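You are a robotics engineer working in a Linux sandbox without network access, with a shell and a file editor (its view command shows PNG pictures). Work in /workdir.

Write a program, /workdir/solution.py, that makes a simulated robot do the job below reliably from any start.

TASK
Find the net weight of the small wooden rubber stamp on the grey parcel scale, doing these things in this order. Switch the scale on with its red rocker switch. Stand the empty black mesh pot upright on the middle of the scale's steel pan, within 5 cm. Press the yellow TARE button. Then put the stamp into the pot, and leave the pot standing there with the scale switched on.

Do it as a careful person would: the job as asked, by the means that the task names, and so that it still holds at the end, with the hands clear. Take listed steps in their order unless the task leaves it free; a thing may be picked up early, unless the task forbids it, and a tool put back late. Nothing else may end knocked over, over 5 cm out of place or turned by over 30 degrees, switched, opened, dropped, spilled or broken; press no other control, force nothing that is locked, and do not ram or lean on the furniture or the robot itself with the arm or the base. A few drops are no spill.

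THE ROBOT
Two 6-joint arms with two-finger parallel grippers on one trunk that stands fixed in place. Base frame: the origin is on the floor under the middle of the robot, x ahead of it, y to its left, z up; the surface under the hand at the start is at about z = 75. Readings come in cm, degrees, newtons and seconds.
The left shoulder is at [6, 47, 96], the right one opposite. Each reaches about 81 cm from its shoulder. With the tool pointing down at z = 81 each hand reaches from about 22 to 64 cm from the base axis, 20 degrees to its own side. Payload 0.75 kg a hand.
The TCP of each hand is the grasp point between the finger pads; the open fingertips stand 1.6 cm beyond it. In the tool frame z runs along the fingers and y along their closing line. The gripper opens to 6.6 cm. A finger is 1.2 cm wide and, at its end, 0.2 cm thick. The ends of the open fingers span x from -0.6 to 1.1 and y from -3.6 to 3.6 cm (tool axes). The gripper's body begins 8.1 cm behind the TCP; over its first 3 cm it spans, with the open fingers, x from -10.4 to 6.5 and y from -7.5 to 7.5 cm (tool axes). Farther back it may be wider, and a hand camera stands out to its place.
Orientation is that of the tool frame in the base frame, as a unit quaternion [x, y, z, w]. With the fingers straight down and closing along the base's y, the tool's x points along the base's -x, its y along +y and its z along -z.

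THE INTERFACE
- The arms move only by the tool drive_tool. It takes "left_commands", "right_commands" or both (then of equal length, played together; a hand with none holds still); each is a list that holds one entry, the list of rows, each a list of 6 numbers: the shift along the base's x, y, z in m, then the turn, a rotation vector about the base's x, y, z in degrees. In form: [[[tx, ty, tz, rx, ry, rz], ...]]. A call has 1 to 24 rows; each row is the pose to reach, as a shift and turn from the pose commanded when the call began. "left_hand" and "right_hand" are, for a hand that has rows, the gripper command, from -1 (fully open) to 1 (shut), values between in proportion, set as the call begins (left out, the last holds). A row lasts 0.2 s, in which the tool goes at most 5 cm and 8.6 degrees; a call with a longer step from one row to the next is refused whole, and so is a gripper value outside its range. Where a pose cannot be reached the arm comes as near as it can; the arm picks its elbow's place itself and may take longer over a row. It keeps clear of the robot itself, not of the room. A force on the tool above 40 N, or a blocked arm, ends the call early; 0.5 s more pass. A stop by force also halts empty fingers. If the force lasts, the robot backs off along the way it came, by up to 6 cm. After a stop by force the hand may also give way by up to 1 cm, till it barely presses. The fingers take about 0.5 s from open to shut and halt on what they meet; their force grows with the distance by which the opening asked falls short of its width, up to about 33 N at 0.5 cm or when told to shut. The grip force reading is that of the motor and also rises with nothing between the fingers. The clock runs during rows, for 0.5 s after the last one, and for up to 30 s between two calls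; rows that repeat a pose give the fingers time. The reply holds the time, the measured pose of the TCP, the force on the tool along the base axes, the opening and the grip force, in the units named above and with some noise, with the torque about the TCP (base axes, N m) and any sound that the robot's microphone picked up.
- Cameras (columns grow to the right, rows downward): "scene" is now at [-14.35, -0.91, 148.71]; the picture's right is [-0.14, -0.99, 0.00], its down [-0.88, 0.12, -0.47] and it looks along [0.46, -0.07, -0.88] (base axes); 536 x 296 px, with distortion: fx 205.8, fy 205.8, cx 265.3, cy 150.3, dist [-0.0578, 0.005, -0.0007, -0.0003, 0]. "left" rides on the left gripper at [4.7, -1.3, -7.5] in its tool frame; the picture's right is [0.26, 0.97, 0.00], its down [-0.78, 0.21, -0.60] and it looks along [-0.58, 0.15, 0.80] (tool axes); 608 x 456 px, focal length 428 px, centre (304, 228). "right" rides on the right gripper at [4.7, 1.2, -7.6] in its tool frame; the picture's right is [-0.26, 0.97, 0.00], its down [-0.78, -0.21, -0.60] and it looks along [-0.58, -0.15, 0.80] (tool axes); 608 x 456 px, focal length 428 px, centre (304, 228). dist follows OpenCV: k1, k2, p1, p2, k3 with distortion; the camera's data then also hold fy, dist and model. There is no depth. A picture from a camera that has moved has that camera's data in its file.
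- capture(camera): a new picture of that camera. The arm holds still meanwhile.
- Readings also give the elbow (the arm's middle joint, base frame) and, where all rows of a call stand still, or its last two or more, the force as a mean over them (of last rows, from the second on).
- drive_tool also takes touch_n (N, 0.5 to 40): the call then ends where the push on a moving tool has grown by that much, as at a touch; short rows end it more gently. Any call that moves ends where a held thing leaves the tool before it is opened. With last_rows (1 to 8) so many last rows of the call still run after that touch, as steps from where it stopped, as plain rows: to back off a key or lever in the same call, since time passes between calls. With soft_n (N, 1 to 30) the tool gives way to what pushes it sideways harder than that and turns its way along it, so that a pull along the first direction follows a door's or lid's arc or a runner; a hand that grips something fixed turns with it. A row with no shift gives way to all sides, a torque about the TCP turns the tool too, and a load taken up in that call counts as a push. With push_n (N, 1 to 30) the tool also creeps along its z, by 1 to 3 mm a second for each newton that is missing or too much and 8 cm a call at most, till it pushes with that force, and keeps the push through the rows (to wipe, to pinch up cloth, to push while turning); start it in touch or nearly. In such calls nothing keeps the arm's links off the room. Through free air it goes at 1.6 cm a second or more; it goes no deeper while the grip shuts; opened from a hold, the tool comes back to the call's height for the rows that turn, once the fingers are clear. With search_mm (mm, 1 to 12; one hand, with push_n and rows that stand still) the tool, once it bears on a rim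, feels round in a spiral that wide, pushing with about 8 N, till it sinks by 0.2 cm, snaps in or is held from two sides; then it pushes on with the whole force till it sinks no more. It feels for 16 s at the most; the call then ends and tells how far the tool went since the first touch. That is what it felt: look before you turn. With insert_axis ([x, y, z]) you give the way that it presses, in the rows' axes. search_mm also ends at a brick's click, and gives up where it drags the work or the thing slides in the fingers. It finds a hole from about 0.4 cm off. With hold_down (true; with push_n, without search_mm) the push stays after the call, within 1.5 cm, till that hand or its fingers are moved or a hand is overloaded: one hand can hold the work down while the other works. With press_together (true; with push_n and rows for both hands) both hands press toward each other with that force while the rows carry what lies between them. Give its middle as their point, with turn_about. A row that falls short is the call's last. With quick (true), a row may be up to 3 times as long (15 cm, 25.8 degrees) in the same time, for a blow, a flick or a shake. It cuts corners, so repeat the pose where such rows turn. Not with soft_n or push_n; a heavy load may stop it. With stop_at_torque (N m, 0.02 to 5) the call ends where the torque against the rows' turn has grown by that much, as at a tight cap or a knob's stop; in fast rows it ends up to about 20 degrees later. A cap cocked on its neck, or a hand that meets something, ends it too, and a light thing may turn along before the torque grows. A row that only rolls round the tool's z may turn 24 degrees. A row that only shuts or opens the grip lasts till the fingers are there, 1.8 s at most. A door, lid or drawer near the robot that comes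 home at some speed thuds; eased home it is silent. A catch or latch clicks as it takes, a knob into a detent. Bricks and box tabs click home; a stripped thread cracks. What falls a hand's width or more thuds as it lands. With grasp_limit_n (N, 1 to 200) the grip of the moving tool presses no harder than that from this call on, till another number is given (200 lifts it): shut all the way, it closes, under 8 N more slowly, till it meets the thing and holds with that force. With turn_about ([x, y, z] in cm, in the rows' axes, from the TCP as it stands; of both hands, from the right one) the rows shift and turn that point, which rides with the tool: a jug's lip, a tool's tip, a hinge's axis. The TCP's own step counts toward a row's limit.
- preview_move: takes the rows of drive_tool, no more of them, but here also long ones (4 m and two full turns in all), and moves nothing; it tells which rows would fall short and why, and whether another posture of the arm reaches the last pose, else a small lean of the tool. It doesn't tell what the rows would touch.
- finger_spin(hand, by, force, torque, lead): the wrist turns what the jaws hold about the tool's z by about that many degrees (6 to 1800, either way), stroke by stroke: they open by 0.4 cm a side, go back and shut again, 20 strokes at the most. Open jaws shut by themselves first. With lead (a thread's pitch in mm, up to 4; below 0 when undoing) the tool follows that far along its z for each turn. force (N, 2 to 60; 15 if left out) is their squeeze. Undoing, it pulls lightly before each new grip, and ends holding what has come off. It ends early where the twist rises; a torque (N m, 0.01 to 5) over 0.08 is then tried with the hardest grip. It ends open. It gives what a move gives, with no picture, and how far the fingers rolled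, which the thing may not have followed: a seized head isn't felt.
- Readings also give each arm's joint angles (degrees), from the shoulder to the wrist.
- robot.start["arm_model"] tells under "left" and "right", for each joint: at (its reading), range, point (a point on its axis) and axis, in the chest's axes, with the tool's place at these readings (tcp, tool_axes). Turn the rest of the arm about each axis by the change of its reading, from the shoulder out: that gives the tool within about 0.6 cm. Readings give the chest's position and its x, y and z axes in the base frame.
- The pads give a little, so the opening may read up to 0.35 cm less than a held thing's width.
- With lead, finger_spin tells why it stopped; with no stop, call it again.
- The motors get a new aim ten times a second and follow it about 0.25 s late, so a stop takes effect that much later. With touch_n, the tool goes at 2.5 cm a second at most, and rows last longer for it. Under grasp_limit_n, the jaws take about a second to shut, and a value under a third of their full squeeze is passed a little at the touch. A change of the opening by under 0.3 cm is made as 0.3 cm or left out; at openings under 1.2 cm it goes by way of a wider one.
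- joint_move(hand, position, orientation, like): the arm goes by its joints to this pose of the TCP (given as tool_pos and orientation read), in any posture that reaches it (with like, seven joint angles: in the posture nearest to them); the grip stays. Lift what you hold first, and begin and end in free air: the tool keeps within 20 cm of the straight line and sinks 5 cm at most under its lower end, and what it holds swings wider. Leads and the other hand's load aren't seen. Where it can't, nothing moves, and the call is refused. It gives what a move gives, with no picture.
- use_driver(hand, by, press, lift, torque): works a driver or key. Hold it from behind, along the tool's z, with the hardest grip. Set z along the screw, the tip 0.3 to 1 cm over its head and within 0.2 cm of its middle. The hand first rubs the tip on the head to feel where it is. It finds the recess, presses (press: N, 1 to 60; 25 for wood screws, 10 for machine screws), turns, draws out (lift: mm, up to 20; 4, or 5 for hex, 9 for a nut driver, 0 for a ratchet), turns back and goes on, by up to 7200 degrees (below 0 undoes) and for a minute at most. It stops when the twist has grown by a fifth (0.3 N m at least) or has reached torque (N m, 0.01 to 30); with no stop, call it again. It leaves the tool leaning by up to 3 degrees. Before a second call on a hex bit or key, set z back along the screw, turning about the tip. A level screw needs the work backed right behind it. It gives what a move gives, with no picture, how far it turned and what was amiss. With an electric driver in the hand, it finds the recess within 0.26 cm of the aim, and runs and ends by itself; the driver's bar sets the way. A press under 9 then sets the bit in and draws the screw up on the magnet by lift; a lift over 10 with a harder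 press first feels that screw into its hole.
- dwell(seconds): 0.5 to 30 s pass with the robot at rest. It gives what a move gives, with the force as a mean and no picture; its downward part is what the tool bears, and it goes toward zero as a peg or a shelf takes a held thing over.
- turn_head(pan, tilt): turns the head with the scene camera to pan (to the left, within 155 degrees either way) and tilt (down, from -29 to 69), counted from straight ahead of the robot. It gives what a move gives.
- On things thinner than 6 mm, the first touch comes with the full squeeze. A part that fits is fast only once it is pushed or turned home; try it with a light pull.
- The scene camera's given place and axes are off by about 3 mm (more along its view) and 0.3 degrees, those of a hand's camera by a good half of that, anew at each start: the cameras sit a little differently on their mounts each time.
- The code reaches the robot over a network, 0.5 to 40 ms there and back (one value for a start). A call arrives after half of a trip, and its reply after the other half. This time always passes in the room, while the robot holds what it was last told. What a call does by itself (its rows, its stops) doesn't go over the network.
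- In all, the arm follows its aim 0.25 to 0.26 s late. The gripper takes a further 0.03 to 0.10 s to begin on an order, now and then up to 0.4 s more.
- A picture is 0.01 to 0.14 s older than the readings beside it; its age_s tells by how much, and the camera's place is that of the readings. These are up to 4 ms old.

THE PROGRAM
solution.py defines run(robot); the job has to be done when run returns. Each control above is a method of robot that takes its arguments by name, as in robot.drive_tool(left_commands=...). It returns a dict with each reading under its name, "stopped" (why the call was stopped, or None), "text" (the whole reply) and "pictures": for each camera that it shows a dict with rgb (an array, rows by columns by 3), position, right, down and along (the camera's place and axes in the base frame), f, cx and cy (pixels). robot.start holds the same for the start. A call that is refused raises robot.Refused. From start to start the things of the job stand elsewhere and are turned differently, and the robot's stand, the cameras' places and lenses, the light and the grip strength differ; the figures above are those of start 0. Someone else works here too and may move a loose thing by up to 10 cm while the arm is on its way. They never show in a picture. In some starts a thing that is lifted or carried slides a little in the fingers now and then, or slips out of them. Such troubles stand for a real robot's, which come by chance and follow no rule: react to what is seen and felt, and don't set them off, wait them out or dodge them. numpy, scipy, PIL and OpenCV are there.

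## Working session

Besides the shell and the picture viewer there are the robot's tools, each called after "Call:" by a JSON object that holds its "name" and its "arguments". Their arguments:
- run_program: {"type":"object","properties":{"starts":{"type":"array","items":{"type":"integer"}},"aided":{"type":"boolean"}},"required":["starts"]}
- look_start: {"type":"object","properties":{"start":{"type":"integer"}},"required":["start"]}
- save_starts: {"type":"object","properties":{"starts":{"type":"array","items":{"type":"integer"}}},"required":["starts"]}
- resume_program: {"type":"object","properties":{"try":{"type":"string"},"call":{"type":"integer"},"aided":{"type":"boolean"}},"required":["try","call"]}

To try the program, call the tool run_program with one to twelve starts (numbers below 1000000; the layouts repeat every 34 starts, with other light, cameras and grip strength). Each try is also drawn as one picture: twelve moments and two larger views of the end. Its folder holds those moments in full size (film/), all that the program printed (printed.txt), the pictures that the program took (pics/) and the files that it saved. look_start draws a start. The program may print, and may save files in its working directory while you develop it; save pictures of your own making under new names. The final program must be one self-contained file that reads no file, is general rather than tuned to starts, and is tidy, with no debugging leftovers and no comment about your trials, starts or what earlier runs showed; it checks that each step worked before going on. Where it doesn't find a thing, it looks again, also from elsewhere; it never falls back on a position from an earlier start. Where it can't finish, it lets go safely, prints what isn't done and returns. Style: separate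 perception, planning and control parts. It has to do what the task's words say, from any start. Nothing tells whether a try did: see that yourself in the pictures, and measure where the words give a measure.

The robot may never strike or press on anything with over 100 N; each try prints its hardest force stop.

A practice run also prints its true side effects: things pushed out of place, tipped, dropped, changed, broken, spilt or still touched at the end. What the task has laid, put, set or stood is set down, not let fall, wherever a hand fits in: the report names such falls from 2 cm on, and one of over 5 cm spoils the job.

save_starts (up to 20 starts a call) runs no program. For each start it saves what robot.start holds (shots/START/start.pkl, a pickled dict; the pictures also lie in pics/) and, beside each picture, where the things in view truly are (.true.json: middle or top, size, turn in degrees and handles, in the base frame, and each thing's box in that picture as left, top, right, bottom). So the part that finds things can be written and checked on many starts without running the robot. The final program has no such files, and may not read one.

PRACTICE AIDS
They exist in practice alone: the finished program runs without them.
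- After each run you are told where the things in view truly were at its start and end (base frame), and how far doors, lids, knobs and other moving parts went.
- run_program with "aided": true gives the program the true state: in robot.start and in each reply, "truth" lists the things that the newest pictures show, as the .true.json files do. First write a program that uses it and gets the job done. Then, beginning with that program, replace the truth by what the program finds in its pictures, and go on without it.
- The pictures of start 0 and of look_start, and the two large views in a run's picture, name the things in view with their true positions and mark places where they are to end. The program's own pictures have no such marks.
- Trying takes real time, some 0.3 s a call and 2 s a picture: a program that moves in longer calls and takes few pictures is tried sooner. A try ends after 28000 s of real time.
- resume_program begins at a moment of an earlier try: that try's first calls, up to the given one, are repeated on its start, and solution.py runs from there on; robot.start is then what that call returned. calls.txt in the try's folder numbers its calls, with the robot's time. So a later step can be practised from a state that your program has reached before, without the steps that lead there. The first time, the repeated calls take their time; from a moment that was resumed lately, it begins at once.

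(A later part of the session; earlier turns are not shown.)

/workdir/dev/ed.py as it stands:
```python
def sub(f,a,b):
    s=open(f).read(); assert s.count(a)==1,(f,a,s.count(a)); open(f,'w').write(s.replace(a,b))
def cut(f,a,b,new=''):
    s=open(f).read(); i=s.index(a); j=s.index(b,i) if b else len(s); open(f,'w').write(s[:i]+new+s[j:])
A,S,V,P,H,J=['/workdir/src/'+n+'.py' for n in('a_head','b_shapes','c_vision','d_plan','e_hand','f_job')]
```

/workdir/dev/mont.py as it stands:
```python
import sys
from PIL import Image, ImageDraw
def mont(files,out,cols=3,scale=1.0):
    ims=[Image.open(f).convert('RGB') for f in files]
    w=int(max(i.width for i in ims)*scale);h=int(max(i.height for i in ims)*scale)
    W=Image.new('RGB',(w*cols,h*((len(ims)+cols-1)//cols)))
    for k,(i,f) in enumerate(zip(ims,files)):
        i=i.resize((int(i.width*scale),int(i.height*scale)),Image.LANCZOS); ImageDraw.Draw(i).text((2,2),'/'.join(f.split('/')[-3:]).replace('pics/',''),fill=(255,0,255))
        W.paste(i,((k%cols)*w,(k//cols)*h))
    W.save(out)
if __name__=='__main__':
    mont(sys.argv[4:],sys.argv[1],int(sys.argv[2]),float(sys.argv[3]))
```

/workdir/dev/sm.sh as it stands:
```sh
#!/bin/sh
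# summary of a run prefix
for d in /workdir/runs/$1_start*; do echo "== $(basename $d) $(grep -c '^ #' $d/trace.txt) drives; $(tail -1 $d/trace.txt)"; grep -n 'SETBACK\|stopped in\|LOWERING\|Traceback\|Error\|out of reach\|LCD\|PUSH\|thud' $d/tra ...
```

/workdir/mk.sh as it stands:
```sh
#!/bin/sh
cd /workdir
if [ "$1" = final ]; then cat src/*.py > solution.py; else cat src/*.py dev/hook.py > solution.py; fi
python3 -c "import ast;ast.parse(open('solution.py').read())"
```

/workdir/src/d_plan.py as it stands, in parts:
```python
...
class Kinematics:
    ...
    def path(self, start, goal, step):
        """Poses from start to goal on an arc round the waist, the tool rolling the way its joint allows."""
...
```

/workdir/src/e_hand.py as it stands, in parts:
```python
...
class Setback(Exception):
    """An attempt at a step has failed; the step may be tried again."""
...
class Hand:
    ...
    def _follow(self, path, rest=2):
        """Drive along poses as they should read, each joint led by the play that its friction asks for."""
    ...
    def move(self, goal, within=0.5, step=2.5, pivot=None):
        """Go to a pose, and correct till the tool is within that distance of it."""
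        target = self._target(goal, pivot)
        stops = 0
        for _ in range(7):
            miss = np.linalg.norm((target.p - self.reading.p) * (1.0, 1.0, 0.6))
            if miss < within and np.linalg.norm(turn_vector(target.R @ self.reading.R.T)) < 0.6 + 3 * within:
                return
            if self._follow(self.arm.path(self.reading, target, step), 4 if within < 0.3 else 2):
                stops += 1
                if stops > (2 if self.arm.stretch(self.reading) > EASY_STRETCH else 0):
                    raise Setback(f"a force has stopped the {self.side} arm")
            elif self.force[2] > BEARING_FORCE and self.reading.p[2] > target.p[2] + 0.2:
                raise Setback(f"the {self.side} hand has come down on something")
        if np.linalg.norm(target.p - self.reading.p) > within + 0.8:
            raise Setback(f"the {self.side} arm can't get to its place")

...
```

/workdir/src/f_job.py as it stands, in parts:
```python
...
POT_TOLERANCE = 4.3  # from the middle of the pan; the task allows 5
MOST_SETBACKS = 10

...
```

```bash
cd /workdir && grep -n -B12 -A10 'left the tool' runs/014_start41/trace.txt | cut -c1-420; python3 dev/mont.py m0.png 3 0.8 runs/014_start41/pics/076_right.png runs/014_start41/pics/087_scene.png runs/014_start41/pics/089_scene.png runs/014_start41/film/03_188s.png runs/014_start41/film/11_830s.png
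```

```text
94- #54 t=96.5 r n=6 d=[ 0.96 -0.21 -5.31]  -> [55.57, -28.02, 88.56] F [1.6, 1.1, 5.9] op 6.59 0.1 e64 
95- #55 t=98.0 r n=5 d=[0.32 0.25 1.91]  -> [55.68, -27.98, 88.65] F [6.6, 3.1, -1.8] op 6.59 0.1 e64 
96- #56 t=99.5 r n=5 d=[-0.1   0.03  0.57]  -> [55.6, -28.1, 88.62] F [1.6, -0.3, -7.6] op 6.59 0.1 e64 
97- #57 t=101.1 r n=5 d=[0.02 0.11 0.59]  -> [55.67, -27.99, 89.08] F [14.7, 5.5, -3.3] op 6.59 0.1 e64 
98-fit005_foot find_close #58 score 0.90 rim 1.00/0.54 foot 0.75/0.63 p [ 58.11 -31.37  75.41] lean 3.2 true [57.2, -31.2, 79.9] tilt 0
99-   -> p [ 57.52 -30.9   75.21] correction [ 1.68  0.97 -0.03] tilt 11 q [ 19.  44.  64.   5.  62. 162.]
100- #59 t=103.7 r n=8 d=[-0.69  0.11 -6.83]  -> [55.25, -27.71, 84.78] F [3.7, 0.2, 5.3] op 6.59 0.1 e72 
101- #60 t=105.3 r n=5 d=[-0.   -0.01 -0.97]  -> [54.87, -27.82, 83.36] F [-16.5, -7.0, 1.3] op 6.59 0.1 e72 
102- #61 t=106.8 r n=5 d=[ 0.46 -0.07  0.44]  -> [55.25, -27.72, 83.79] F [-17.3, -5.7, 0.8] op 6.59 0.1 e71 
103-fit006_foot find_close #62 score 0.89 rim 1.00/0.36 foot 0.75/0.59 p [ 57.5  -30.86  75.13] lean 0.4 true [57.2, -31.2, 79.9] tilt 0
104-   -> p [ 57.53 -30.82  75.12] correction [ 1.96  0.75 -0.02] tilt 12 q [ 21.  46.  71.   1.  51. 164.]
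105- #63 t=108.8 r n=3 d=[0. 0. 0.] g=1.00 -> [55.35, -27.73, 83.85] F [-4.5, -0.9, 3.1] op 0.29 33.3 e70 
106: #64 t=111.0 r n=7 d=[0.21 0.01 9.72]  -> [55.44, -27.78, 91.17] F [2.8, 1.2, 1.6] op 0.0 26.1 e64 stopped in row 7 (right hand): the held thing left the tool; the commanded pose is now the measured one stopped in row 7 (right hand): the held thing left the tool; the commanded pose is now the measured one
107-SETBACK a force has stopped the right arm
108-PRINT Setback: a force has stopped the right arm.
109- #65 t=112.2 l n=3 d=[0. 0. 0.] g=-0.99 -> [29.09, 44.06, 106.41] F [-2.6, 1.5, -1.7] op 6.57 0.1 e102 
110- #66 t=113.3 l n=3 d=[0. 0. 0.] g=-1.00 -> [29.09, 44.06, 106.41] F [-2.9, 0.3, -3.3] op 6.57 0.1 e102 
111- #67 t=114.6 r n=3 d=[0. 0. 0.] g=0.03 -> [55.44, -27.78, 91.17] F [2.6, 0.5, 2.9] op 3.19 0.0 e64 
112- #68 t=116.2 r n=5 d=[ 0.02 -0.02  6.79]  -> [55.47, -27.74, 96.19] F [0.7, 1.2, -9.2] op 3.19 0.2 e56 
113- #69 t=117.5 r n=3 d=[0. 0. 0.] g=-1.00 -> [55.55, -27.85, 96.34] F [11.9, 4.8, -2.9] op 6.59 0.1 e56 
114- #70 t=120.5 r n=12 d=[-26.86 -16.49   8.11]  -> [29.22, -44.0, 106.78] F [12.2, 2.5, 4.4] op 6.59 0.2 e102 
115-   scene pot 0.25 [ 53.72 -32.48  75.  ]
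116-   scene pot 0.21 [ 54.18 -34.03  75.  ]
```

View /workdir/m0.png

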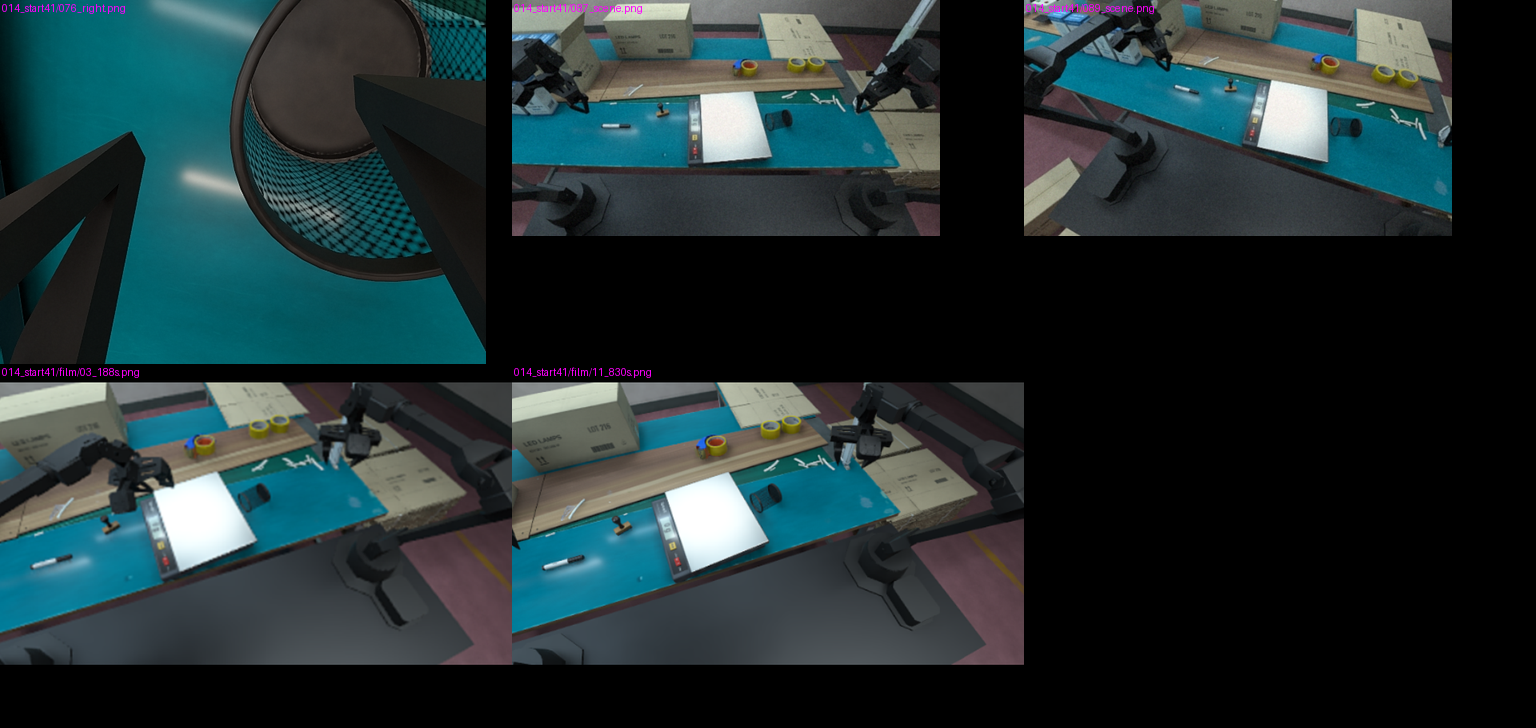

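```bash
cd /workdir && python3 - <<'E'
import sys; sys.path.insert(0,'dev')
from ed import *
sub(H,'''            if self._follow(self.arm.path(self.reading, target, step), 4 if within < 0.3 else 2):
                stops += 1
''','''            stopped = self._follow(self.arm.path(self.reading, target, step), 4 if within < 0.3 else 2)
            if stopped and self.load and self.opening < self.load.thing.widths[0]:
                raise Setback(f"the {self.load.thing.name} has slipped out of the fingers")
            if stopped:
                stops += 1
''')
sub(J,'MOST_SETBACKS = 10','MOST_SETBACKS = 3')
E
./mk.sh
```

```text
(no output)
```

Call:
{"name": "run_program", "arguments": {"starts": [68,69,70,71,72,73,74,75,76,77,78,79], "aided": true}}

```text
start 68: the program ran to its end; ended at 302 s after 212 calls; force stops 0; side effects: none; picture: runs/015_start68/film.png
truly, at the start (base frame, cm): scale switch middle [55.3, 17.5, 79.5], turned to -8.0 degrees (shut -8.0, open 8.0); pen pot middle [48.3, -26.0, 79.9], turned -51.0 degrees; scale platter top [39.9, 3.7, 80.8], turned 94.0 degrees; tare button middle [55.8, 11.1, 79.5], slid to -0.0 (shut 0.0, open 0.3); rubber stamp middle [36.1, 33.5, 78.7], turned -105.0 degrees; parcel scale middle [42.9, 3.9, 77.9], turned 94.0 degrees
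truly, at the end (base frame, cm): scale switch middle [55.3, 17.6, 79.5], turned to 8.0 degrees (shut -8.0, open 8.0); pen pot middle [38.3, 4.5, 85.7], turned -26.0 degrees; scale platter top [39.9, 3.7, 80.8], turned 94.0 degrees; tare button middle [55.8, 11.1, 79.5], slid to -0.0 (shut 0.0, open 0.3); rubber stamp middle [38.4, 4.3, 84.9], turned -145.0 degrees; pen pot top [38.3, 4.5, 81.2], turned -26.0 degrees; marker pen middle [45.0, 50.0, 75.9], turned -90.0 degrees
truly, parts that move: scale switch turns from -8 (shut) to 8 (open) degrees: -8 at the start, -8 to 8 on the way, 8 at the end; tare button slides from 0 (shut) to 3 (open) mm: -0 at the start, -0 to 2.4 on the way, -0 at the end; pressure roller turns from 0 (shut) to 360 (open) degrees: 0 at the start, 0 to 0 on the way, 0 at the end; tape hub turns from 0 (shut) to 360 (open) degrees: 0 at the start, 0 to 0 on the way, 0 at the end; tape brake turns from 0 (shut) to 7 (open) degrees: -0 at the start, -0 to -0 on the way, -0 at the end
Setback: the pot stands too far from the middle of the pan.
The stamp's net weight is 35 g.

start 69: the program ran to its end; ended at 250 s after 172 calls; force stops 0; side effects: none; picture: runs/015_start69/film.png
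truly, at the start (base frame, cm): scale switch middle [59.7, -7.6, 79.5], turned to -8.0 degrees (shut -8.0, open 8.0); pen pot middle [34.5, -18.7, 79.9], turned 18.0 degrees; scale platter top [46.5, 8.4, 80.8], turned 2.0 degrees; tare button middle [53.2, -7.8, 79.5], slid to -0.0 (shut 0.0, open 0.3); rubber stamp middle [33.9, 39.4, 78.7], turned 164.0 degrees; pen pot top [34.5, -18.7, 75.4], turned 18.0 degrees; parcel scale middle [46.6, 5.4, 77.9], turned 2.0 degrees; sleeve snippet middle [60.8, 28.6, 75.1], turned -90.0 degrees
truly, at the end (base frame, cm): scale switch middle [59.7, -7.6, 79.5], turned to 8.0 degrees (shut -8.0, open 8.0); pen pot middle [45.2, 7.4, 85.7], turned 43.0 degrees; tare button middle [53.2, -7.8, 79.5], slid to -0.0 (shut 0.0, open 0.3); rubber stamp middle [45.2, 7.3, 84.9], turned 164.0 degrees; marker pen middle [45.0, 50.0, 75.9], turned -90.0 degrees
truly, parts that move: scale switch turns from -8 (shut) to 8 (open) degrees: -8 at the start, -8 to 8 on the way, 8 at the end; tare button slides from 0 (shut) to 3 (open) mm: -0 at the start, -0 to 2.9 on the way, -0 at the end; pressure roller turns from 0 (shut) to 360 (open) degrees: 0 at the start, 0 to 0 on the way, 0 at the end; tape hub turns from 0 (shut) to 360 (open) degrees: 0 at the start, 0 to 0 on the way, 0 at the end; tape brake turns from 0 (shut) to 7 (open) degrees: -0 at the start, -0 to -0 on the way, -0 at the end
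The stamp's net weight is 35 g.

start 70: the program ran to its end; ended at 216 s after 139 calls; force stops 0; side effects: none; picture: runs/015_start70/film.png
truly, at the start (base frame, cm): scale switch middle [29.5, 16.9, 79.5], turned to -8.0 degrees (shut -8.0, open 8.0); pen pot middle [40.1, -28.9, 79.9], turned -29.0 degrees; scale platter top [40.5, -0.7, 80.8], turned 175.0 degrees; tare button middle [35.9, 16.2, 79.5], slid to -0.0 (shut 0.0, open 0.3); rubber stamp middle [55.3, 32.8, 78.7], turned 59.0 degrees; pen pot top [40.1, -28.9, 75.4], turned -29.0 degrees; parcel scale middle [40.8, 2.3, 77.9], turned 175.0 degrees; sleeve snippet middle [60.8, 28.6, 75.1], turned -90.0 degrees
truly, at the end (base frame, cm): scale switch middle [29.4, 16.9, 79.5], turned to 8.0 degrees (shut -8.0, open 8.0); pen pot middle [39.6, 0.5, 85.7], turned 0.0 degrees; tare button middle [35.9, 16.2, 79.5], slid to -0.0 (shut 0.0, open 0.3); rubber stamp middle [39.8, -0.1, 84.9], turned 14.0 degrees; pen pot top [39.6, 0.5, 81.2], turned 0.0 degrees; marker pen middle [45.0, 50.0, 75.9], turned -90.0 degrees
truly, parts that move: scale switch turns from -8 (shut) to 8 (open) degrees: -8 at the start, -8 to 8 on the way, 8 at the end; tare button slides from 0 (shut) to 3 (open) mm: -0 at the start, -0 to 2.2 on the way, -0 at the end
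The stamp's net weight is 35 g.

start 71: the program ran to its end; ended at 251 s after 174 calls; force stops 0; side effects: none; picture: runs/015_start71/film.png
truly, at the start (base frame, cm): scale switch middle [49.5, 7.7, 79.5], turned to -8.0 degrees (shut -8.0, open 8.0); pen pot middle [43.3, -43.9, 79.9], turned 84.0 degrees; scale platter top [33.0, -4.9, 80.8], turned 89.0 degrees; tare button middle [49.5, 1.2, 79.5], slid to -0.0 (shut 0.0, open 0.3); rubber stamp middle [37.6, 25.7, 78.7], turned 141.0 degrees; pen pot top [43.3, -43.9, 75.4], turned 84.0 degrees; parcel scale middle [36.0, -4.9, 77.9], turned 89.0 degrees; sleeve snippet middle [55.8, 23.6, 75.1], turned -90.0 degrees
truly, at the end (base frame, cm): scale switch middle [49.5, 7.7, 79.5], turned to 8.0 degrees (shut -8.0, open 8.0); pen pot middle [34.0, -5.0, 85.7], turned 140.0 degrees; tare button middle [49.5, 1.2, 79.5], slid to -0.0 (shut 0.0, open 0.3); rubber stamp middle [33.6, -5.0, 84.9], turned 144.0 degrees; pen pot top [34.0, -5.0, 81.2], turned 140.0 degrees; marker pen middle [40.0, 45.0, 75.9], turned -90.0 degrees
truly, parts that move: scale switch turns from -8 (shut) to 8 (open) degrees: -8 at the start, -8 to 8 on the way, 8 at the end; tare button slides from 0 (shut) to 3 (open) mm: -0 at the start, -0 to 2.8 on the way, -0 at the end; pressure roller turns from 0 (shut) to 360 (open) degrees: 0 at the start, 0 to 0 on the way, 0 at the end; tape hub turns from 0 (shut) to 360 (open) degrees: 0 at the start, 0 to 0 on the way, 0 at the end; tape brake turns from 0 (shut) to 7 (open) degrees: -0 at the start, -0 to -0 on the way, -0 at the end
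The stamp's net weight is 35 g.

start 72: the program ran to its end; ended at 213 s after 141 calls; force stops 0; side effects: none; picture: runs/015_start72/film.png
truly, at the start (base frame, cm): scale switch middle [31.1, 23.5, 79.5], turned to -8.0 degrees (shut -8.0, open 8.0); pen pot middle [42.3, -39.7, 79.9], turned -93.0 degrees; scale platter top [41.3, 5.4, 80.8], turned 172.0 degrees; tare button middle [37.5, 22.5, 79.5], slid to -0.0 (shut 0.0, open 0.3); rubber stamp middle [42.6, 36.8, 78.7], turned -108.0 degrees; pen pot top [42.3, -39.7, 75.4], turned -93.0 degrees; parcel scale middle [41.7, 8.4, 77.9], turned 172.0 degrees; sleeve snippet middle [60.8, 28.6, 75.1], turned -90.0 degrees
truly, at the end (base frame, cm): scale switch middle [31.0, 23.5, 79.5], turned to 8.0 degrees (shut -8.0, open 8.0); pen pot middle [42.2, 4.9, 85.7], turned -70.0 degrees; tare button middle [37.5, 22.5, 79.5], slid to -0.0 (shut 0.0, open 0.3); rubber stamp middle [42.3, 4.7, 84.9], turned -143.0 degrees; pen pot top [42.2, 4.9, 81.2], turned -70.0 degrees; marker pen middle [45.0, 50.0, 75.9], turned -90.0 degrees
truly, parts that move: scale switch turns from -8 (shut) to 8 (open) degrees: -8 at the start, -8 to 8 on the way, 8 at the end; tare button slides from 0 (shut) to 3 (open) mm: -0 at the start, -0 to 3 on the way, -0 at the end; pressure roller turns from 0 (shut) to 360 (open) degrees: 0 at the start, 0 to 0 on the way, 0 at the end
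The stamp's net weight is 35 g.

start 73: the program ran to its end; ended at 269 s after 189 calls; force stops 0; side effects: none; picture: runs/015_start73/film.png
truly, at the start (base frame, cm): scale switch middle [62.6, -16.5, 79.5], turned to -8.0 degrees (shut -8.0, open 8.0); pen pot middle [40.1, -35.7, 79.9], turned 119.0 degrees; scale platter top [50.6, 0.4, 80.8], turned -2.0 degrees; tare button middle [56.2, -16.2, 79.5], slid to -0.0 (shut 0.0, open 0.3); rubber stamp middle [40.7, 24.0, 78.7], turned -77.0 degrees; pen pot top [40.1, -35.7, 75.4], turned 119.0 degrees; parcel scale middle [50.5, -2.6, 77.9], turned -2.0 degrees
truly, at the end (base frame, cm): pen pot middle [47.9, 2.5, 85.7], turned 143.0 degrees; scale platter top [50.6, 0.4, 80.8], turned -2.0 degrees; tare button middle [56.2, -16.2, 79.5], slid to -0.0 (shut 0.0, open 0.3); rubber stamp middle [47.7, 2.6, 84.9], turned -65.0 degrees; pen pot top [47.9, 2.5, 81.2], turned 143.0 degrees; marker pen middle [50.0, 45.0, 75.9], turned -90.0 degrees
truly, parts that move: scale switch turns from -8 (shut) to 8 (open) degrees: -8 at the start, -8 to 8 on the way, 8 at the end; tare button slides from 0 (shut) to 3 (open) mm: -0 at the start, -0 to 2.6 on the way, -0 at the end; pressure roller turns from 0 (shut) to 360 (open) degrees: 0 at the start, 0 to 0 on the way, 0 at the end; tape hub turns from 0 (shut) to 360 (open) degrees: 0 at the start, 0 to 0 on the way, 0 at the end; tape brake turns from 0 (shut) to 7 (open) degrees: -0 at the start, -0 to -0 on the way, -0 at the end
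Setback: the pot isn't where it was seen.
The stamp's net weight is 35 g.

start 74: the program ran to its end; ended at 202 s after 143 calls; force stops 0; side effects: none; picture: runs/015_start74/film.png
truly, at the start (base frame, cm): scale switch middle [37.0, 5.2, 79.6], turned to -8.0 degrees (shut -8.0, open 8.0); pen pot middle [46.5, -29.8, 79.9], turned 177.0 degrees; scale platter top [56.5, -1.9, 81.0], turned -148.0 degrees; tare button middle [42.5, 8.7, 79.6], slid to -0.0 (shut 0.0, open 0.3); rubber stamp middle [40.3, 34.4, 78.7], turned -91.0 degrees; pen pot top [46.5, -29.8, 75.4], turned 177.0 degrees; parcel scale middle [54.9, 0.7, 78.1], turned -148.0 degrees; sleeve snippet middle [60.8, 28.6, 75.1], turned -90.0 degrees
truly, at the end (base frame, cm): scale switch middle [37.0, 5.2, 79.6], turned to 8.0 degrees (shut -8.0, open 8.0); pen pot middle [55.0, -1.5, 85.9], turned -162.0 degrees; scale platter top [56.5, -1.9, 81.0], turned -148.0 degrees; tare button middle [42.5, 8.7, 79.6], slid to -0.0 (shut 0.0, open 0.3); rubber stamp middle [55.0, -1.8, 85.1], turned -87.0 degrees; marker pen middle [45.0, 50.0, 75.9], turned -90.0 degrees
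truly, parts that move: scale switch turns from -8 (shut) to 8 (open) degrees: -8 at the start, -8 to 8 on the way, 8 at the end; tare button slides from 0 (shut) to 3 (open) mm: -0 at the start, -0 to 3 on the way, -0 at the end; pressure roller turns from 0 (shut) to 360 (open) degrees: 0 at the start, 0 to 0 on the way, 0 at the end; tape hub turns from 0 (shut) to 360 (open) degrees: 0 at the start, 0 to 0 on the way, 0 at the end
The stamp's net weight is 35 g.

start 75: the program ran to its end; ended at 242 s after 165 calls; force stops 0; side effects: none; picture: runs/015_start75/film.png
truly, at the start (base frame, cm): scale switch middle [29.9, 11.1, 79.5], turned to -8.0 degrees (shut -8.0, open 8.0); pen pot middle [57.2, -31.2, 79.9], turned -174.0 degrees; scale platter top [44.2, -3.9, 80.8], turned -174.0 degrees; tare button middle [36.3, 11.8, 79.5], slid to -0.0 (shut 0.0, open 0.3); rubber stamp middle [53.2, 29.4, 78.7], turned 112.0 degrees; pen pot top [57.2, -31.2, 75.4], turned -174.0 degrees; parcel scale middle [43.9, -0.9, 77.9], turned -174.0 degrees; sleeve snippet middle [60.8, 28.6, 75.1], turned -90.0 degrees
truly, at the end (base frame, cm): scale switch middle [29.8, 11.1, 79.5], turned to 8.0 degrees (shut -8.0, open 8.0); pen pot middle [41.8, -2.3, 85.7], turned -126.0 degrees; tare button middle [36.3, 11.8, 79.5], slid to -0.0 (shut 0.0, open 0.3); rubber stamp middle [41.7, -2.3, 84.9], turned 89.0 degrees; pen pot top [41.8, -2.3, 81.2], turned -126.0 degrees; marker pen middle [45.0, 50.0, 75.9], turned -90.0 degrees
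truly, parts that move: scale switch turns from -8 (shut) to 8 (open) degrees: -8 at the start, -8 to 8 on the way, 8 at the end; tare button slides from 0 (shut) to 3 (open) mm: -0 at the start, -0 to 3 on the way, -0 at the end; tape hub turns from 0 (shut) to 360 (open) degrees: 0 at the start, 0 to 0 on the way, 0 at the end; pressure roller turns from 0 (shut) to 360 (open) degrees: 0 at the start, 0 to 0 on the way, 0 at the end; tape brake turns from 0 (shut) to 7 (open) degrees: -0 at the start, -0 to -0 on the way, -0 at the end
The stamp's net weight is 35 g.

start 76: the program ran to its end; ended at 221 s after 152 calls; force stops 0; side effects: none; picture: runs/015_start76/film.png
truly, at the start (base frame, cm): scale switch middle [25.6, 7.6, 79.5], turned to -8.0 degrees (shut -8.0, open 8.0); pen pot middle [45.3, -42.1, 79.9], turned 73.0 degrees; scale platter top [39.5, -7.7, 80.8], turned -175.0 degrees; tare button middle [32.0, 8.2, 79.5], slid to -0.0 (shut 0.0, open 0.3); rubber stamp middle [40.4, 25.9, 78.7], turned -143.0 degrees; parcel scale middle [39.3, -4.7, 77.9], turned -175.0 degrees; sleeve snippet middle [55.8, 23.6, 75.1], turned -90.0 degrees
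truly, at the end (base frame, cm): scale switch middle [25.5, 7.6, 79.5], turned to 8.0 degrees (shut -8.0, open 8.0); pen pot middle [37.1, -4.9, 85.7], turned 122.0 degrees; scale platter top [39.5, -7.7, 80.8], turned -175.0 degrees; tare button middle [32.0, 8.2, 79.5], slid to -0.0 (shut 0.0, open 0.3); rubber stamp middle [37.2, -5.3, 84.9], turned -147.0 degrees; marker pen middle [40.0, 45.0, 75.9], turned -90.0 degrees
truly, parts that move: scale switch turns from -8 (shut) to 8 (open) degrees: -8 at the start, -8 to 8 on the way, 8 at the end; tare button slides from 0 (shut) to 3 (open) mm: -0 at the start, -0 to 3 on the way, -0 at the end; tape hub turns from 0 (shut) to 360 (open) degrees: 0 at the start, 0 to 0 on the way, 0 at the end; pressure roller turns from 0 (shut) to 360 (open) degrees: 0 at the start, 0 to 0 on the way, 0 at the end
The stamp's net weight is 35 g.

start 77: the program ran to its end; ended at 211 s after 139 calls; force stops 0; side effects: none; picture: runs/015_start77/film.png
truly, at the start (base frame, cm): scale switch middle [33.5, 17.6, 79.5], turned to -8.0 degrees (shut -8.0, open 8.0); pen pot middle [47.9, -29.4, 79.9], turned 147.0 degrees; scale platter top [46.7, 1.7, 80.8], turned -178.0 degrees; tare button middle [39.9, 17.9, 79.5], slid to -0.0 (shut 0.0, open 0.3); rubber stamp middle [34.7, 30.5, 78.7], turned -165.0 degrees; pen pot top [47.9, -29.4, 75.4], turned 147.0 degrees; parcel scale middle [46.6, 4.7, 77.9], turned -178.0 degrees
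truly, at the end (base frame, cm): scale switch middle [33.4, 17.6, 79.5], turned to 8.0 degrees (shut -8.0, open 8.0); pen pot middle [44.6, 2.8, 85.7], turned -178.0 degrees; scale platter top [46.7, 1.7, 80.8], turned -178.0 degrees; tare button middle [39.9, 17.9, 79.5], slid to -0.0 (shut 0.0, open 0.3); rubber stamp middle [44.5, 2.8, 84.9], turned 151.0 degrees; pen pot top [44.6, 2.8, 81.2], turned -178.0 degrees; marker pen middle [45.0, 50.0, 75.9], turned -90.0 degrees
truly, parts that move: scale switch turns from -8 (shut) to 8 (open) degrees: -8 at the start, -8 to 8 on the way, 8 at the end; tare button slides from 0 (shut) to 3 (open) mm: -0 at the start, -0 to 2.7 on the way, -0 at the end; tape hub turns from 0 (shut) to 360 (open) degrees: 0 at the start, 0 to 0 on the way, 0 at the end; pressure roller turns from 0 (shut) to 360 (open) degrees: 0 at the start, 0 to 0 on the way, 0 at the end
The stamp's net weight is 35 g.

start 78: the program ran to its end; ended at 247 s after 167 calls; force stops 0; side effects: none; picture: runs/015_start78/film.png
truly, at the start (base frame, cm): pen pot middle [56.8, -28.0, 79.9], turned 157.0 degrees; scale platter top [47.2, 3.5, 80.8], turned 100.0 degrees; rubber stamp middle [49.1, 30.0, 78.7], turned 147.0 degrees; pen pot top [56.8, -28.0, 75.4], turned 157.0 degrees; parcel scale middle [50.2, 4.0, 77.9], turned 100.0 degrees; daylight lamp box middle [60.3, 91.0, 86.3], turned -87.0 degrees; marker pen middle [50.0, 50.0, 75.9], turned -90.0 degrees
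truly, at the end (base frame, cm): scale switch middle [61.1, 18.9, 79.5], turned to 8.0 degrees (shut -8.0, open 8.0); pen pot middle [45.2, 2.7, 85.7], turned -165.0 degrees; scale platter top [47.2, 3.5, 80.8], turned 100.0 degrees; tare button middle [62.3, 12.5, 79.5], slid to -0.0 (shut 0.0, open 0.3); rubber stamp middle [45.3, 2.7, 84.9], turned 141.0 degrees; pen pot top [45.2, 2.7, 81.2], turned -165.0 degrees; marker pen middle [50.0, 50.0, 75.9], turned -90.0 degrees
truly, parts that move: pressure roller turns from 0 (shut) to 360 (open) degrees: 0 at the start, 0 to 0 on the way, 0 at the end; scale switch turns from -8 (shut) to 8 (open) degrees: -8 at the start, -8 to 8 on the way, 8 at the end; tare button slides from 0 (shut) to 3 (open) mm: -0 at the start, -0 to 2.4 on the way, -0 at the end; tape hub turns from 0 (shut) to 360 (open) degrees: 0 at the start, 0 to 0 on the way, 0 at the end; tape brake turns from 0 (shut) to 7 (open) degrees: -0 at the start, -0 to -0 on the way, -0 at the end
The stamp's net weight is 35 g.

start 79: the program ran to its end; ended at 248 s after 156 calls; force stops 0; side effects: none; picture: runs/015_start79/film.png
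truly, at the start (base frame, cm): scale switch middle [55.1, -13.5, 79.5], turned to -8.0 degrees (shut -8.0, open 8.0); pen pot middle [51.0, -36.0, 79.9], turned 98.0 degrees; scale platter top [46.2, 5.2, 80.8], turned -12.0 degrees; tare button middle [48.8, -12.1, 79.5], slid to -0.0 (shut 0.0, open 0.3); rubber stamp middle [59.5, 33.7, 78.7], turned -104.0 degrees; pen pot top [51.0, -36.0, 75.4], turned 98.0 degrees; parcel scale middle [45.6, 2.3, 77.9], turned -12.0 degrees; sleeve offcut middle [66.3, -35.6, 74.5], turned -90.0 degrees
truly, at the end (base frame, cm): scale switch middle [55.2, -13.5, 79.5], turned to 8.0 degrees (shut -8.0, open 8.0); pen pot middle [46.5, 3.9, 85.7], turned 151.0 degrees; tare button middle [48.8, -12.1, 79.5], slid to -0.0 (shut 0.0, open 0.3); rubber stamp middle [48.3, 28.6, 76.4], turned -113.0 degrees; marker pen middle [45.0, 50.0, 75.9], turned -90.0 degrees
truly, parts that move: scale switch turns from -8 (shut) to 8 (open) degrees: -8 at the start, -8 to 8 on the way, 8 at the end; tare button slides from 0 (shut) to 3 (open) mm: -0 at the start, -0 to 2.7 on the way, -0 at the end; pressure roller turns from 0 (shut) to 360 (open) degrees: 0 at the start, 0 to 0 on the way, 0 at the end; tape hub turns from 0 (shut) to 360 (open) degrees: 0 at the start, 0 to 0 on the way, 0 at the end; tape brake turns from 0 (shut) to 7 (open) degrees: -0 at the start, -0 to -0 on the way, -0 at the end; short carton flap turns from 0 (shut) to 120 (open) degrees: 120 at the start, 120 to 120 on the way, 120 at the end
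Setback: the pot isn't where it was seen.
Setback: the pot has slipped out of the fingers.
Setback: the stamp has slipped out of the fingers.
Not done: putting the stamp into the pot.
```

```bash
cd /workdir; dev/sm.sh 015; grep -n 'LOCATED\|HELD\|find_held\|SETBACK' runs/015_start68/trace.txt | cut -c1-190 | head -24;  grep -n -B6 -A12 'left the tool' runs/015_start79/trace.txt | cut -c1-200
```

```text
== 015_start68 168 drives; cpu 22
26:PUSH True|34:LCD '0' shown 1.00|102:SETBACK the pot stands too far from the middle of the pan|180:PUSH True|190:LCD '0' shown 1.00|240:LOWERING gap 0.0 lean 8 tilt 13->5 z 88.97|248:LOWERING gap 0.2 lean 6 tilt 13->7 z 88.99|273:LCD '35' shown 1.00|
== 015_start69 131 drives; cpu 21
29:PUSH True|38:LCD '0' shown 1.00|150:PUSH True|159:LCD '0' shown 1.00|200:LOWERING gap 0.2 lean 8 tilt 14->6 z 88.81|208:LOWERING gap 0.2 lean 8 tilt 14->6 z 88.76|238:LCD '35' shown 1.00|
== 015_start70 104 drives; cpu 30
21:PUSH True|29:LCD '0' shown 1.00|100:PUSH True|108:LCD '0' shown 0.99|150:LOWERING gap 0.1 lean 12 tilt 21->9 z 88.85|156:LOWERING gap 0.1 lean 12 tilt 21->9 z 88.84|184:LCD '35' shown 1.00|
== 015_start71 127 drives; cpu 24
52:PUSH True|60:LCD '0' shown 1.00|167:PUSH True|177:LCD '0' shown 1.00|218:LOWERING gap 0.0 lean 12 tilt 24->12 z 89.25|226:LOWERING gap 0.0 lean 12 tilt 24->12 z 89.21|253:LCD '35' shown 1.00|
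== 015_start72 106 drives; cpu 22
22:PUSH True|30:LCD '0' shown 1.00|104:PUSH True|112:LCD '0' shown 1.00|158:LOWERING gap 0.0 lean 6 tilt 15->9 z 88.90|166:LOWERING gap 0.0 lean 6 tilt 15->9 z 88.83|186:LCD '35' shown 1.00|
== 015_start73 143 drives; cpu 21
36:PUSH True|45:LCD '0' shown 1.00|69:SETBACK the pot isn't where it was seen|161:PUSH True|169:LCD '0' shown 1.00|215:LOWERING gap 0.5 lean 12 tilt 31->19 z 88.84|226:LOWERING gap 0.5 lean 12 tilt 31->19 z 88.80|253:LCD '35' shown 1.00|
== 015_start74 108 drives; cpu 18
26:PUSH True|34:LCD '0' shown 1.00|108:PUSH True|116:LCD '0' shown 1.00|162:LOWERING gap 2.8 lean 0 tilt 37->37 z 90.54|170:LOWERING gap 2.6 lean 3 tilt 37->37 z 90.38|191:LCD '35' shown 1.00|
== 015_start75 112 drives; cpu 37
46:PUSH True|54:LCD '0' shown 1.00|152:PUSH True|160:LCD '0' shown 1.00|202:LOWERING gap 0.3 lean 10 tilt 27->17 z 88.91|212:LOWERING gap 0.3 lean 10 tilt 27->17 z 88.86|237:LCD '35' shown 1.00|
== 015_start76 105 drives; cpu 29
42:PUSH True|50:LCD '0' shown 0.99|150:PUSH True|158:LCD '0' shown 1.00|198:LOWERING gap 0.4 lean 10 tilt 26->16 z 89.71|205:LOWERING gap 0.3 lean 10 tilt 26->16 z 89.55|230:LCD '35' shown 1.00|
== 015_start77 101 drives; cpu 28
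27:PUSH True|35:LCD '0' shown 1.00|105:PUSH True|113:LCD '0' shown 1.00|155:LOWERING gap 0.0 lean 12 tilt 25->13 z 88.50|162:LOWERING gap 0.0 lean 12 tilt 25->13 z 88.50|187:LCD '35' shown 1.00|
== 015_start78 129 drives; cpu 25
39:PUSH True|48:LCD '0' shown 0.95|120:PUSH True|130:LCD '0' shown 0.98|179:LOWERING gap 0.0 lean 10 tilt 24->14 z 88.86|187:LOWERING gap 0.1 lean 7 tilt 24->16 z 88.93|215:LCD '35' shown 1.00|
== 015_start79 120 drives; cpu 28
29:PUSH True|38:LCD '0' shown 1.00|56:SETBACK the pot isn't where it was seen|88: #64 t=111.6 r n=7 d=[0.35 0.01 9.74]  -> [52.22, -36.23, 91.62] F [-6.5, 0.7, -2.2] op 0.0 25.6 e92 STOP|89:SETBACK the pot has slipped out of the fingers|178:PUSH True|186:LCD '0' shown 1.00|213: #150 t=237.9 l n=17 d=[-19.38 -22.29   0.73]  -> [52.66, 22.73, 90.31] F [4.4, -1.1, 0.9] op 0.0 23.2 e82 STOP|214:SETBACK the stamp has slipped out of the fingers|
4:LOCATED scale [39.86  4.06 80.79] lean 0 yaw 94 true [39.9, 3.7, 80.8] None 94.0
5:LOCATED pot [ 48.71 -25.65  75.  ] lean 0 yaw 0 true [48.3, -26.0, 79.9] 0 -51.0
38:LOCATED scale [39.88  4.07 80.79] lean 0 yaw 94 true [39.9, 3.7, 80.8] None 94.0
39:LOCATED pot [ 48.6  -25.63  75.01] lean 0 yaw 0 true [48.3, -26.0, 79.9] 0 -51.0
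41:LOCATED stamp [36.29 33.85 75.  ] lean 0 yaw 72 true [36.1, 33.5, 78.7] 0 -105.0
59:fit007_foot find_held #47 score 0.33 rim 0.49/0.33 foot 0.00/0.21 p [ 45.71 -26.41  82.46] lean 20.0 true [49.2, -25.9, 87.4] tilt 6
60:   HELD [-5.71 -3.72  7.62] moved [-2.57  0.11 -0.68] turned [ -0.4  -19.13  -0.83]
62:fit008_foot find_held #49 score 0.60 rim 0.72/0.44 foot 0.00/0.00 p [38.2   1.93 83.17] lean 20.7 true [41.9, 4.5, 88.8] tilt 23
63:   HELD [-7.97 -3.38  5.86] moved [-2.26  0.34 -1.75] turned [ -2.55 -20.89   0.49]
68:fit009_foot find_held #54 score 0.47 rim 0.56/0.44 foot 0.00/0.00 p [39.98  3.7  82.3 ] lean 2.5 true [42.7, 3.2, 90.2] tilt 46
69:   HELD [-7.88 -3.03  6.02] moved [0.08 0.36 0.16] turned [-2.63  0.62 -1.43]
100:LOCATED scale [39.88  4.06 80.79] lean 0 yaw 94 true [39.9, 3.7, 80.8] None 94.0
101:LOCATED pot [45.51  1.75 80.8 ] lean 0 yaw 0 true [45.5, 1.4, 85.7] 0 -33.0
102:SETBACK the pot stands too far from the middle of the pan
109:LOCATED scale [39.88  4.07 80.79] lean 0 yaw 94 true [39.9, 3.7, 80.8] None 94.0
110:LOCATED pot [45.58  1.74 80.8 ] lean 0 yaw -0 true [45.5, 1.4, 85.7] 0 -33.0
112:LOCATED stamp [36.29 33.85 75.  ] lean 0 yaw 72 true [36.1, 33.5, 78.7] 0 -105.0
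128:fit013_foot find_held #100 score 0.43 rim 0.53/0.26 foot 0.33/0.62 p [47.81  0.88 82.44] lean 16.1 true [46.1, 1.1, 87.4] tilt 6
129:   HELD [-1.94  3.9   8.99] moved [ 2.27 -0.    0.92] turned [-1.31 17.23  1.82]
132:fit014_foot find_held #103 score 0.45 rim 0.50/0.26 foot 0.41/0.62 p [39.7   3.79 83.6 ] lean 0.5 true [39.5, 3.4, 88.8] tilt 16
133:   HELD [-1.97  3.91  9.  ] moved [-0.03  0.01  0.01] turned [-0.23 -0.19  0.19]
136:fit015_foot find_held #106 score 0.45 rim 0.52/0.30 foot 0.38/0.61 p [39.63  4.05 81.71] lean 2.0 true [39.6, 3.7, 87.6] tilt 16
137:   HELD [-2.29  4.03  9.69] moved [-0.33  0.12  0.69] turned [-1.76 -0.77  0.56]
152:LOCATED scale [39.88  4.06 80.79] lean 0 yaw 94 true [39.9, 3.7, 80.8] None 94.0
82-   -> p [ 54.9  -38.98  75.2 ] correction [-0.36 -1.19  0.07] tilt 30 q [  5.  28.  94.  31.  40. 119.]
83- #60 t=106.2 r n=8 d=[-0.64  0.15 -6.77]  -> [52.26, -36.19, 84.65] F [4.2, -0.3, 6.2] op 6.57 0.1 e97 
84- #61 t=107.8 r n=5 d=[-0.05 -0.01 -0.35]  -> [52.15, -36.22, 84.24] F [2.6, -0.6, 4.6] op 6.57 0.1 e98 
85-fit008_foot find_close #62 score 0.96 rim 1.00/0.38 foot 0.90/0.73 p [ 54.9  -38.94  75.06] lean 0.2 true [55.2, -39.0, 79.9] tilt 0
86-   -> p [ 54.92 -38.96  75.08] correction [-0.51 -1.28  0.07] tilt 30 q [  5.  34.  98.  38.  31. 111.]
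87- #63 t=109.5 r n=3 d=[0. 0. 0.] g=1.00 -> [52.14, -36.25, 84.22] F [-7.2, -1.0, 4.5] op 0.53 32.5 e98 
88: #64 t=111.6 r n=7 d=[0.35 0.01 9.74]  -> [52.22, -36.23, 91.62] F [-6.5, 0.7, -2.2] op 0.0 25.6 e92 stopped in row 6 (right hand): the held thing left the tool; the commanded pose is now the measu
89-SETBACK the pot has slipped out of the fingers
90-PRINT Setback: the pot has slipped out of the fingers.
91- #65 t=112.7 l n=3 d=[0. 0. 0.] g=-1.00 -> [28.8, 44.46, 105.77] F [-3.3, 1.0, -3.0] op 6.61 0.1 e104 
92- #66 t=113.9 l n=3 d=[0. 0. 0.] g=-1.00 -> [28.8, 44.46, 105.77] F [-3.2, 0.3, -3.6] op 6.61 0.2 e104 
93- #67 t=115.6 r n=3 d=[0. 0. 0.] g=0.03 -> [52.25, -36.17, 91.66] F [4.5, 0.6, 2.5] op 3.19 0.0 e92 
94- #68 t=117.2 r n=5 d=[0.05 0.   6.2 ]  -> [52.13, -36.14, 96.43] F [0.1, -1.1, -10.0] op 3.19 0.1 e87 
95- #69 t=118.5 r n=3 d=[0. 0. 0.] g=-1.00 -> [52.17, -36.28, 96.46] F [-0.7, 1.6, -10.2] op 6.61 0.0 e87 
96- #70 t=121.1 r n=10 d=[-23.62  -8.     7.82]  -> [29.27, -43.95, 106.05] F [13.0, 0.7, 5.3] op 6.61 0.0 e102 
97-   scene pot 0.29 [ 55.68 -36.48  75.  ]
98-   scene pot 0.26 [ 55.18 -39.41  75.  ]
99-   scene pot 0.16 [ 53.27 -36.76  75.  ]
100-   scene pot 0.73 [ 51.56 -33.96  75.01]
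--
207-fit020_knob find_close #146 score 0.84 block 0.97/1.00 knob 0.71/1.00 p [59.47 33.41 75.62] lean 0.2 true [59.5, 33.7, 78.7] tilt 0
208-   -> p [59.47 33.43 75.62] correction [-1.71  2.58  0.01] tilt 24 q [ -13.   45.   81.   -6.   29. -162.]
209- #147 t=233.6 l n=3 d=[0. 0. 0.] g=1.00 -> [59.06, 33.81, 82.6] F [-6.4, 1.5, -0.6] op 2.62 32.5 e80 
210- #148 t=235.4 l n=6 d=[-0.14  0.07  7.68]  -> [59.14, 33.72, 89.31] F [-1.5, -0.3, -9.8] op 2.62 32.8 e76 
211-fit021_knob find_held #149 score 0.80 block 0.87/0.33 knob 0.74/0.64 p [59.52 33.6  82.38] lean 1.1 true [59.6, 33.8, 85.5] tilt 1
212-   HELD [-2.39 -0.05  6.51] moved [-0.01 -0.14 -0.05] turned [ 0.13 -0.3   0.04]
213: #150 t=237.9 l n=17 d=[-19.38 -22.29   0.73]  -> [52.66, 22.73, 90.31] F [4.4, -1.1, 0.9] op 0.0 23.2 e82 stopped in row 7 (left hand): the held thing left the tool; the commanded pose is now the
214-SETBACK the stamp has slipped out of the fingers
215-PRINT Setback: the stamp has slipped out of the fingers.
216- #151 t=239.2 l n=3 d=[0. 0. 0.] g=0.03 -> [52.61, 22.63, 90.31] F [-6.2, 2.5, -2.7] op 3.19 0.0 e82 
217- #152 t=240.8 l n=5 d=[0.04 0.   7.64]  -> [52.78, 22.81, 96.23] F [0.4, 0.1, -8.4] op 3.19 0.1 e75 
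218- #153 t=242.6 l n=3 d=[0. 0. 0.] g=-1.00 -> [52.78, 22.81, 96.24] F [6.2, -2.8, -5.8] op 6.61 0.0 e75 
219- #154 t=243.7 r n=3 d=[0. 0. 0.] g=-0.99 -> [28.86, -43.83, 106.6] F [-3.5, -0.6, -2.8] op 6.57 0.1 e102 
220- #155 t=244.8 r n=3 d=[0. 0. 0.] g=-1.00 -> [28.86, -43.83, 106.6] F [-2.7, -1.0, -3.2] op 6.57 0.1 e102 
221- #156 t=247.8 l n=12 d=[-24.02  21.65   8.08]  -> [29.3, 43.94, 106.8] F [11.8, -3.9, 5.2] op 6.61 0.1 e103 
222-PRINT Not done: putting the stamp into the pot.
223-cpu 28
```

```bash
cd /workdir && python3 dev/mont.py m0.png 3 0.85 runs/015_start68/fit006*.jpg runs/015_start68/fit007*.jpg runs/015_start68/fit008*.jpg runs/015_start68/fit009*.jpg runs/015_start68/fit013*.jpg runs/015_start68/fit014*.jpg; grep -h 'foot find_held' runs/01[45]*/trace.txt | awk '{print $5,$7,$9,"lean",$(NF-6),"true",$NF}' | column -c 200
```

```text
bash: column: command not found
```

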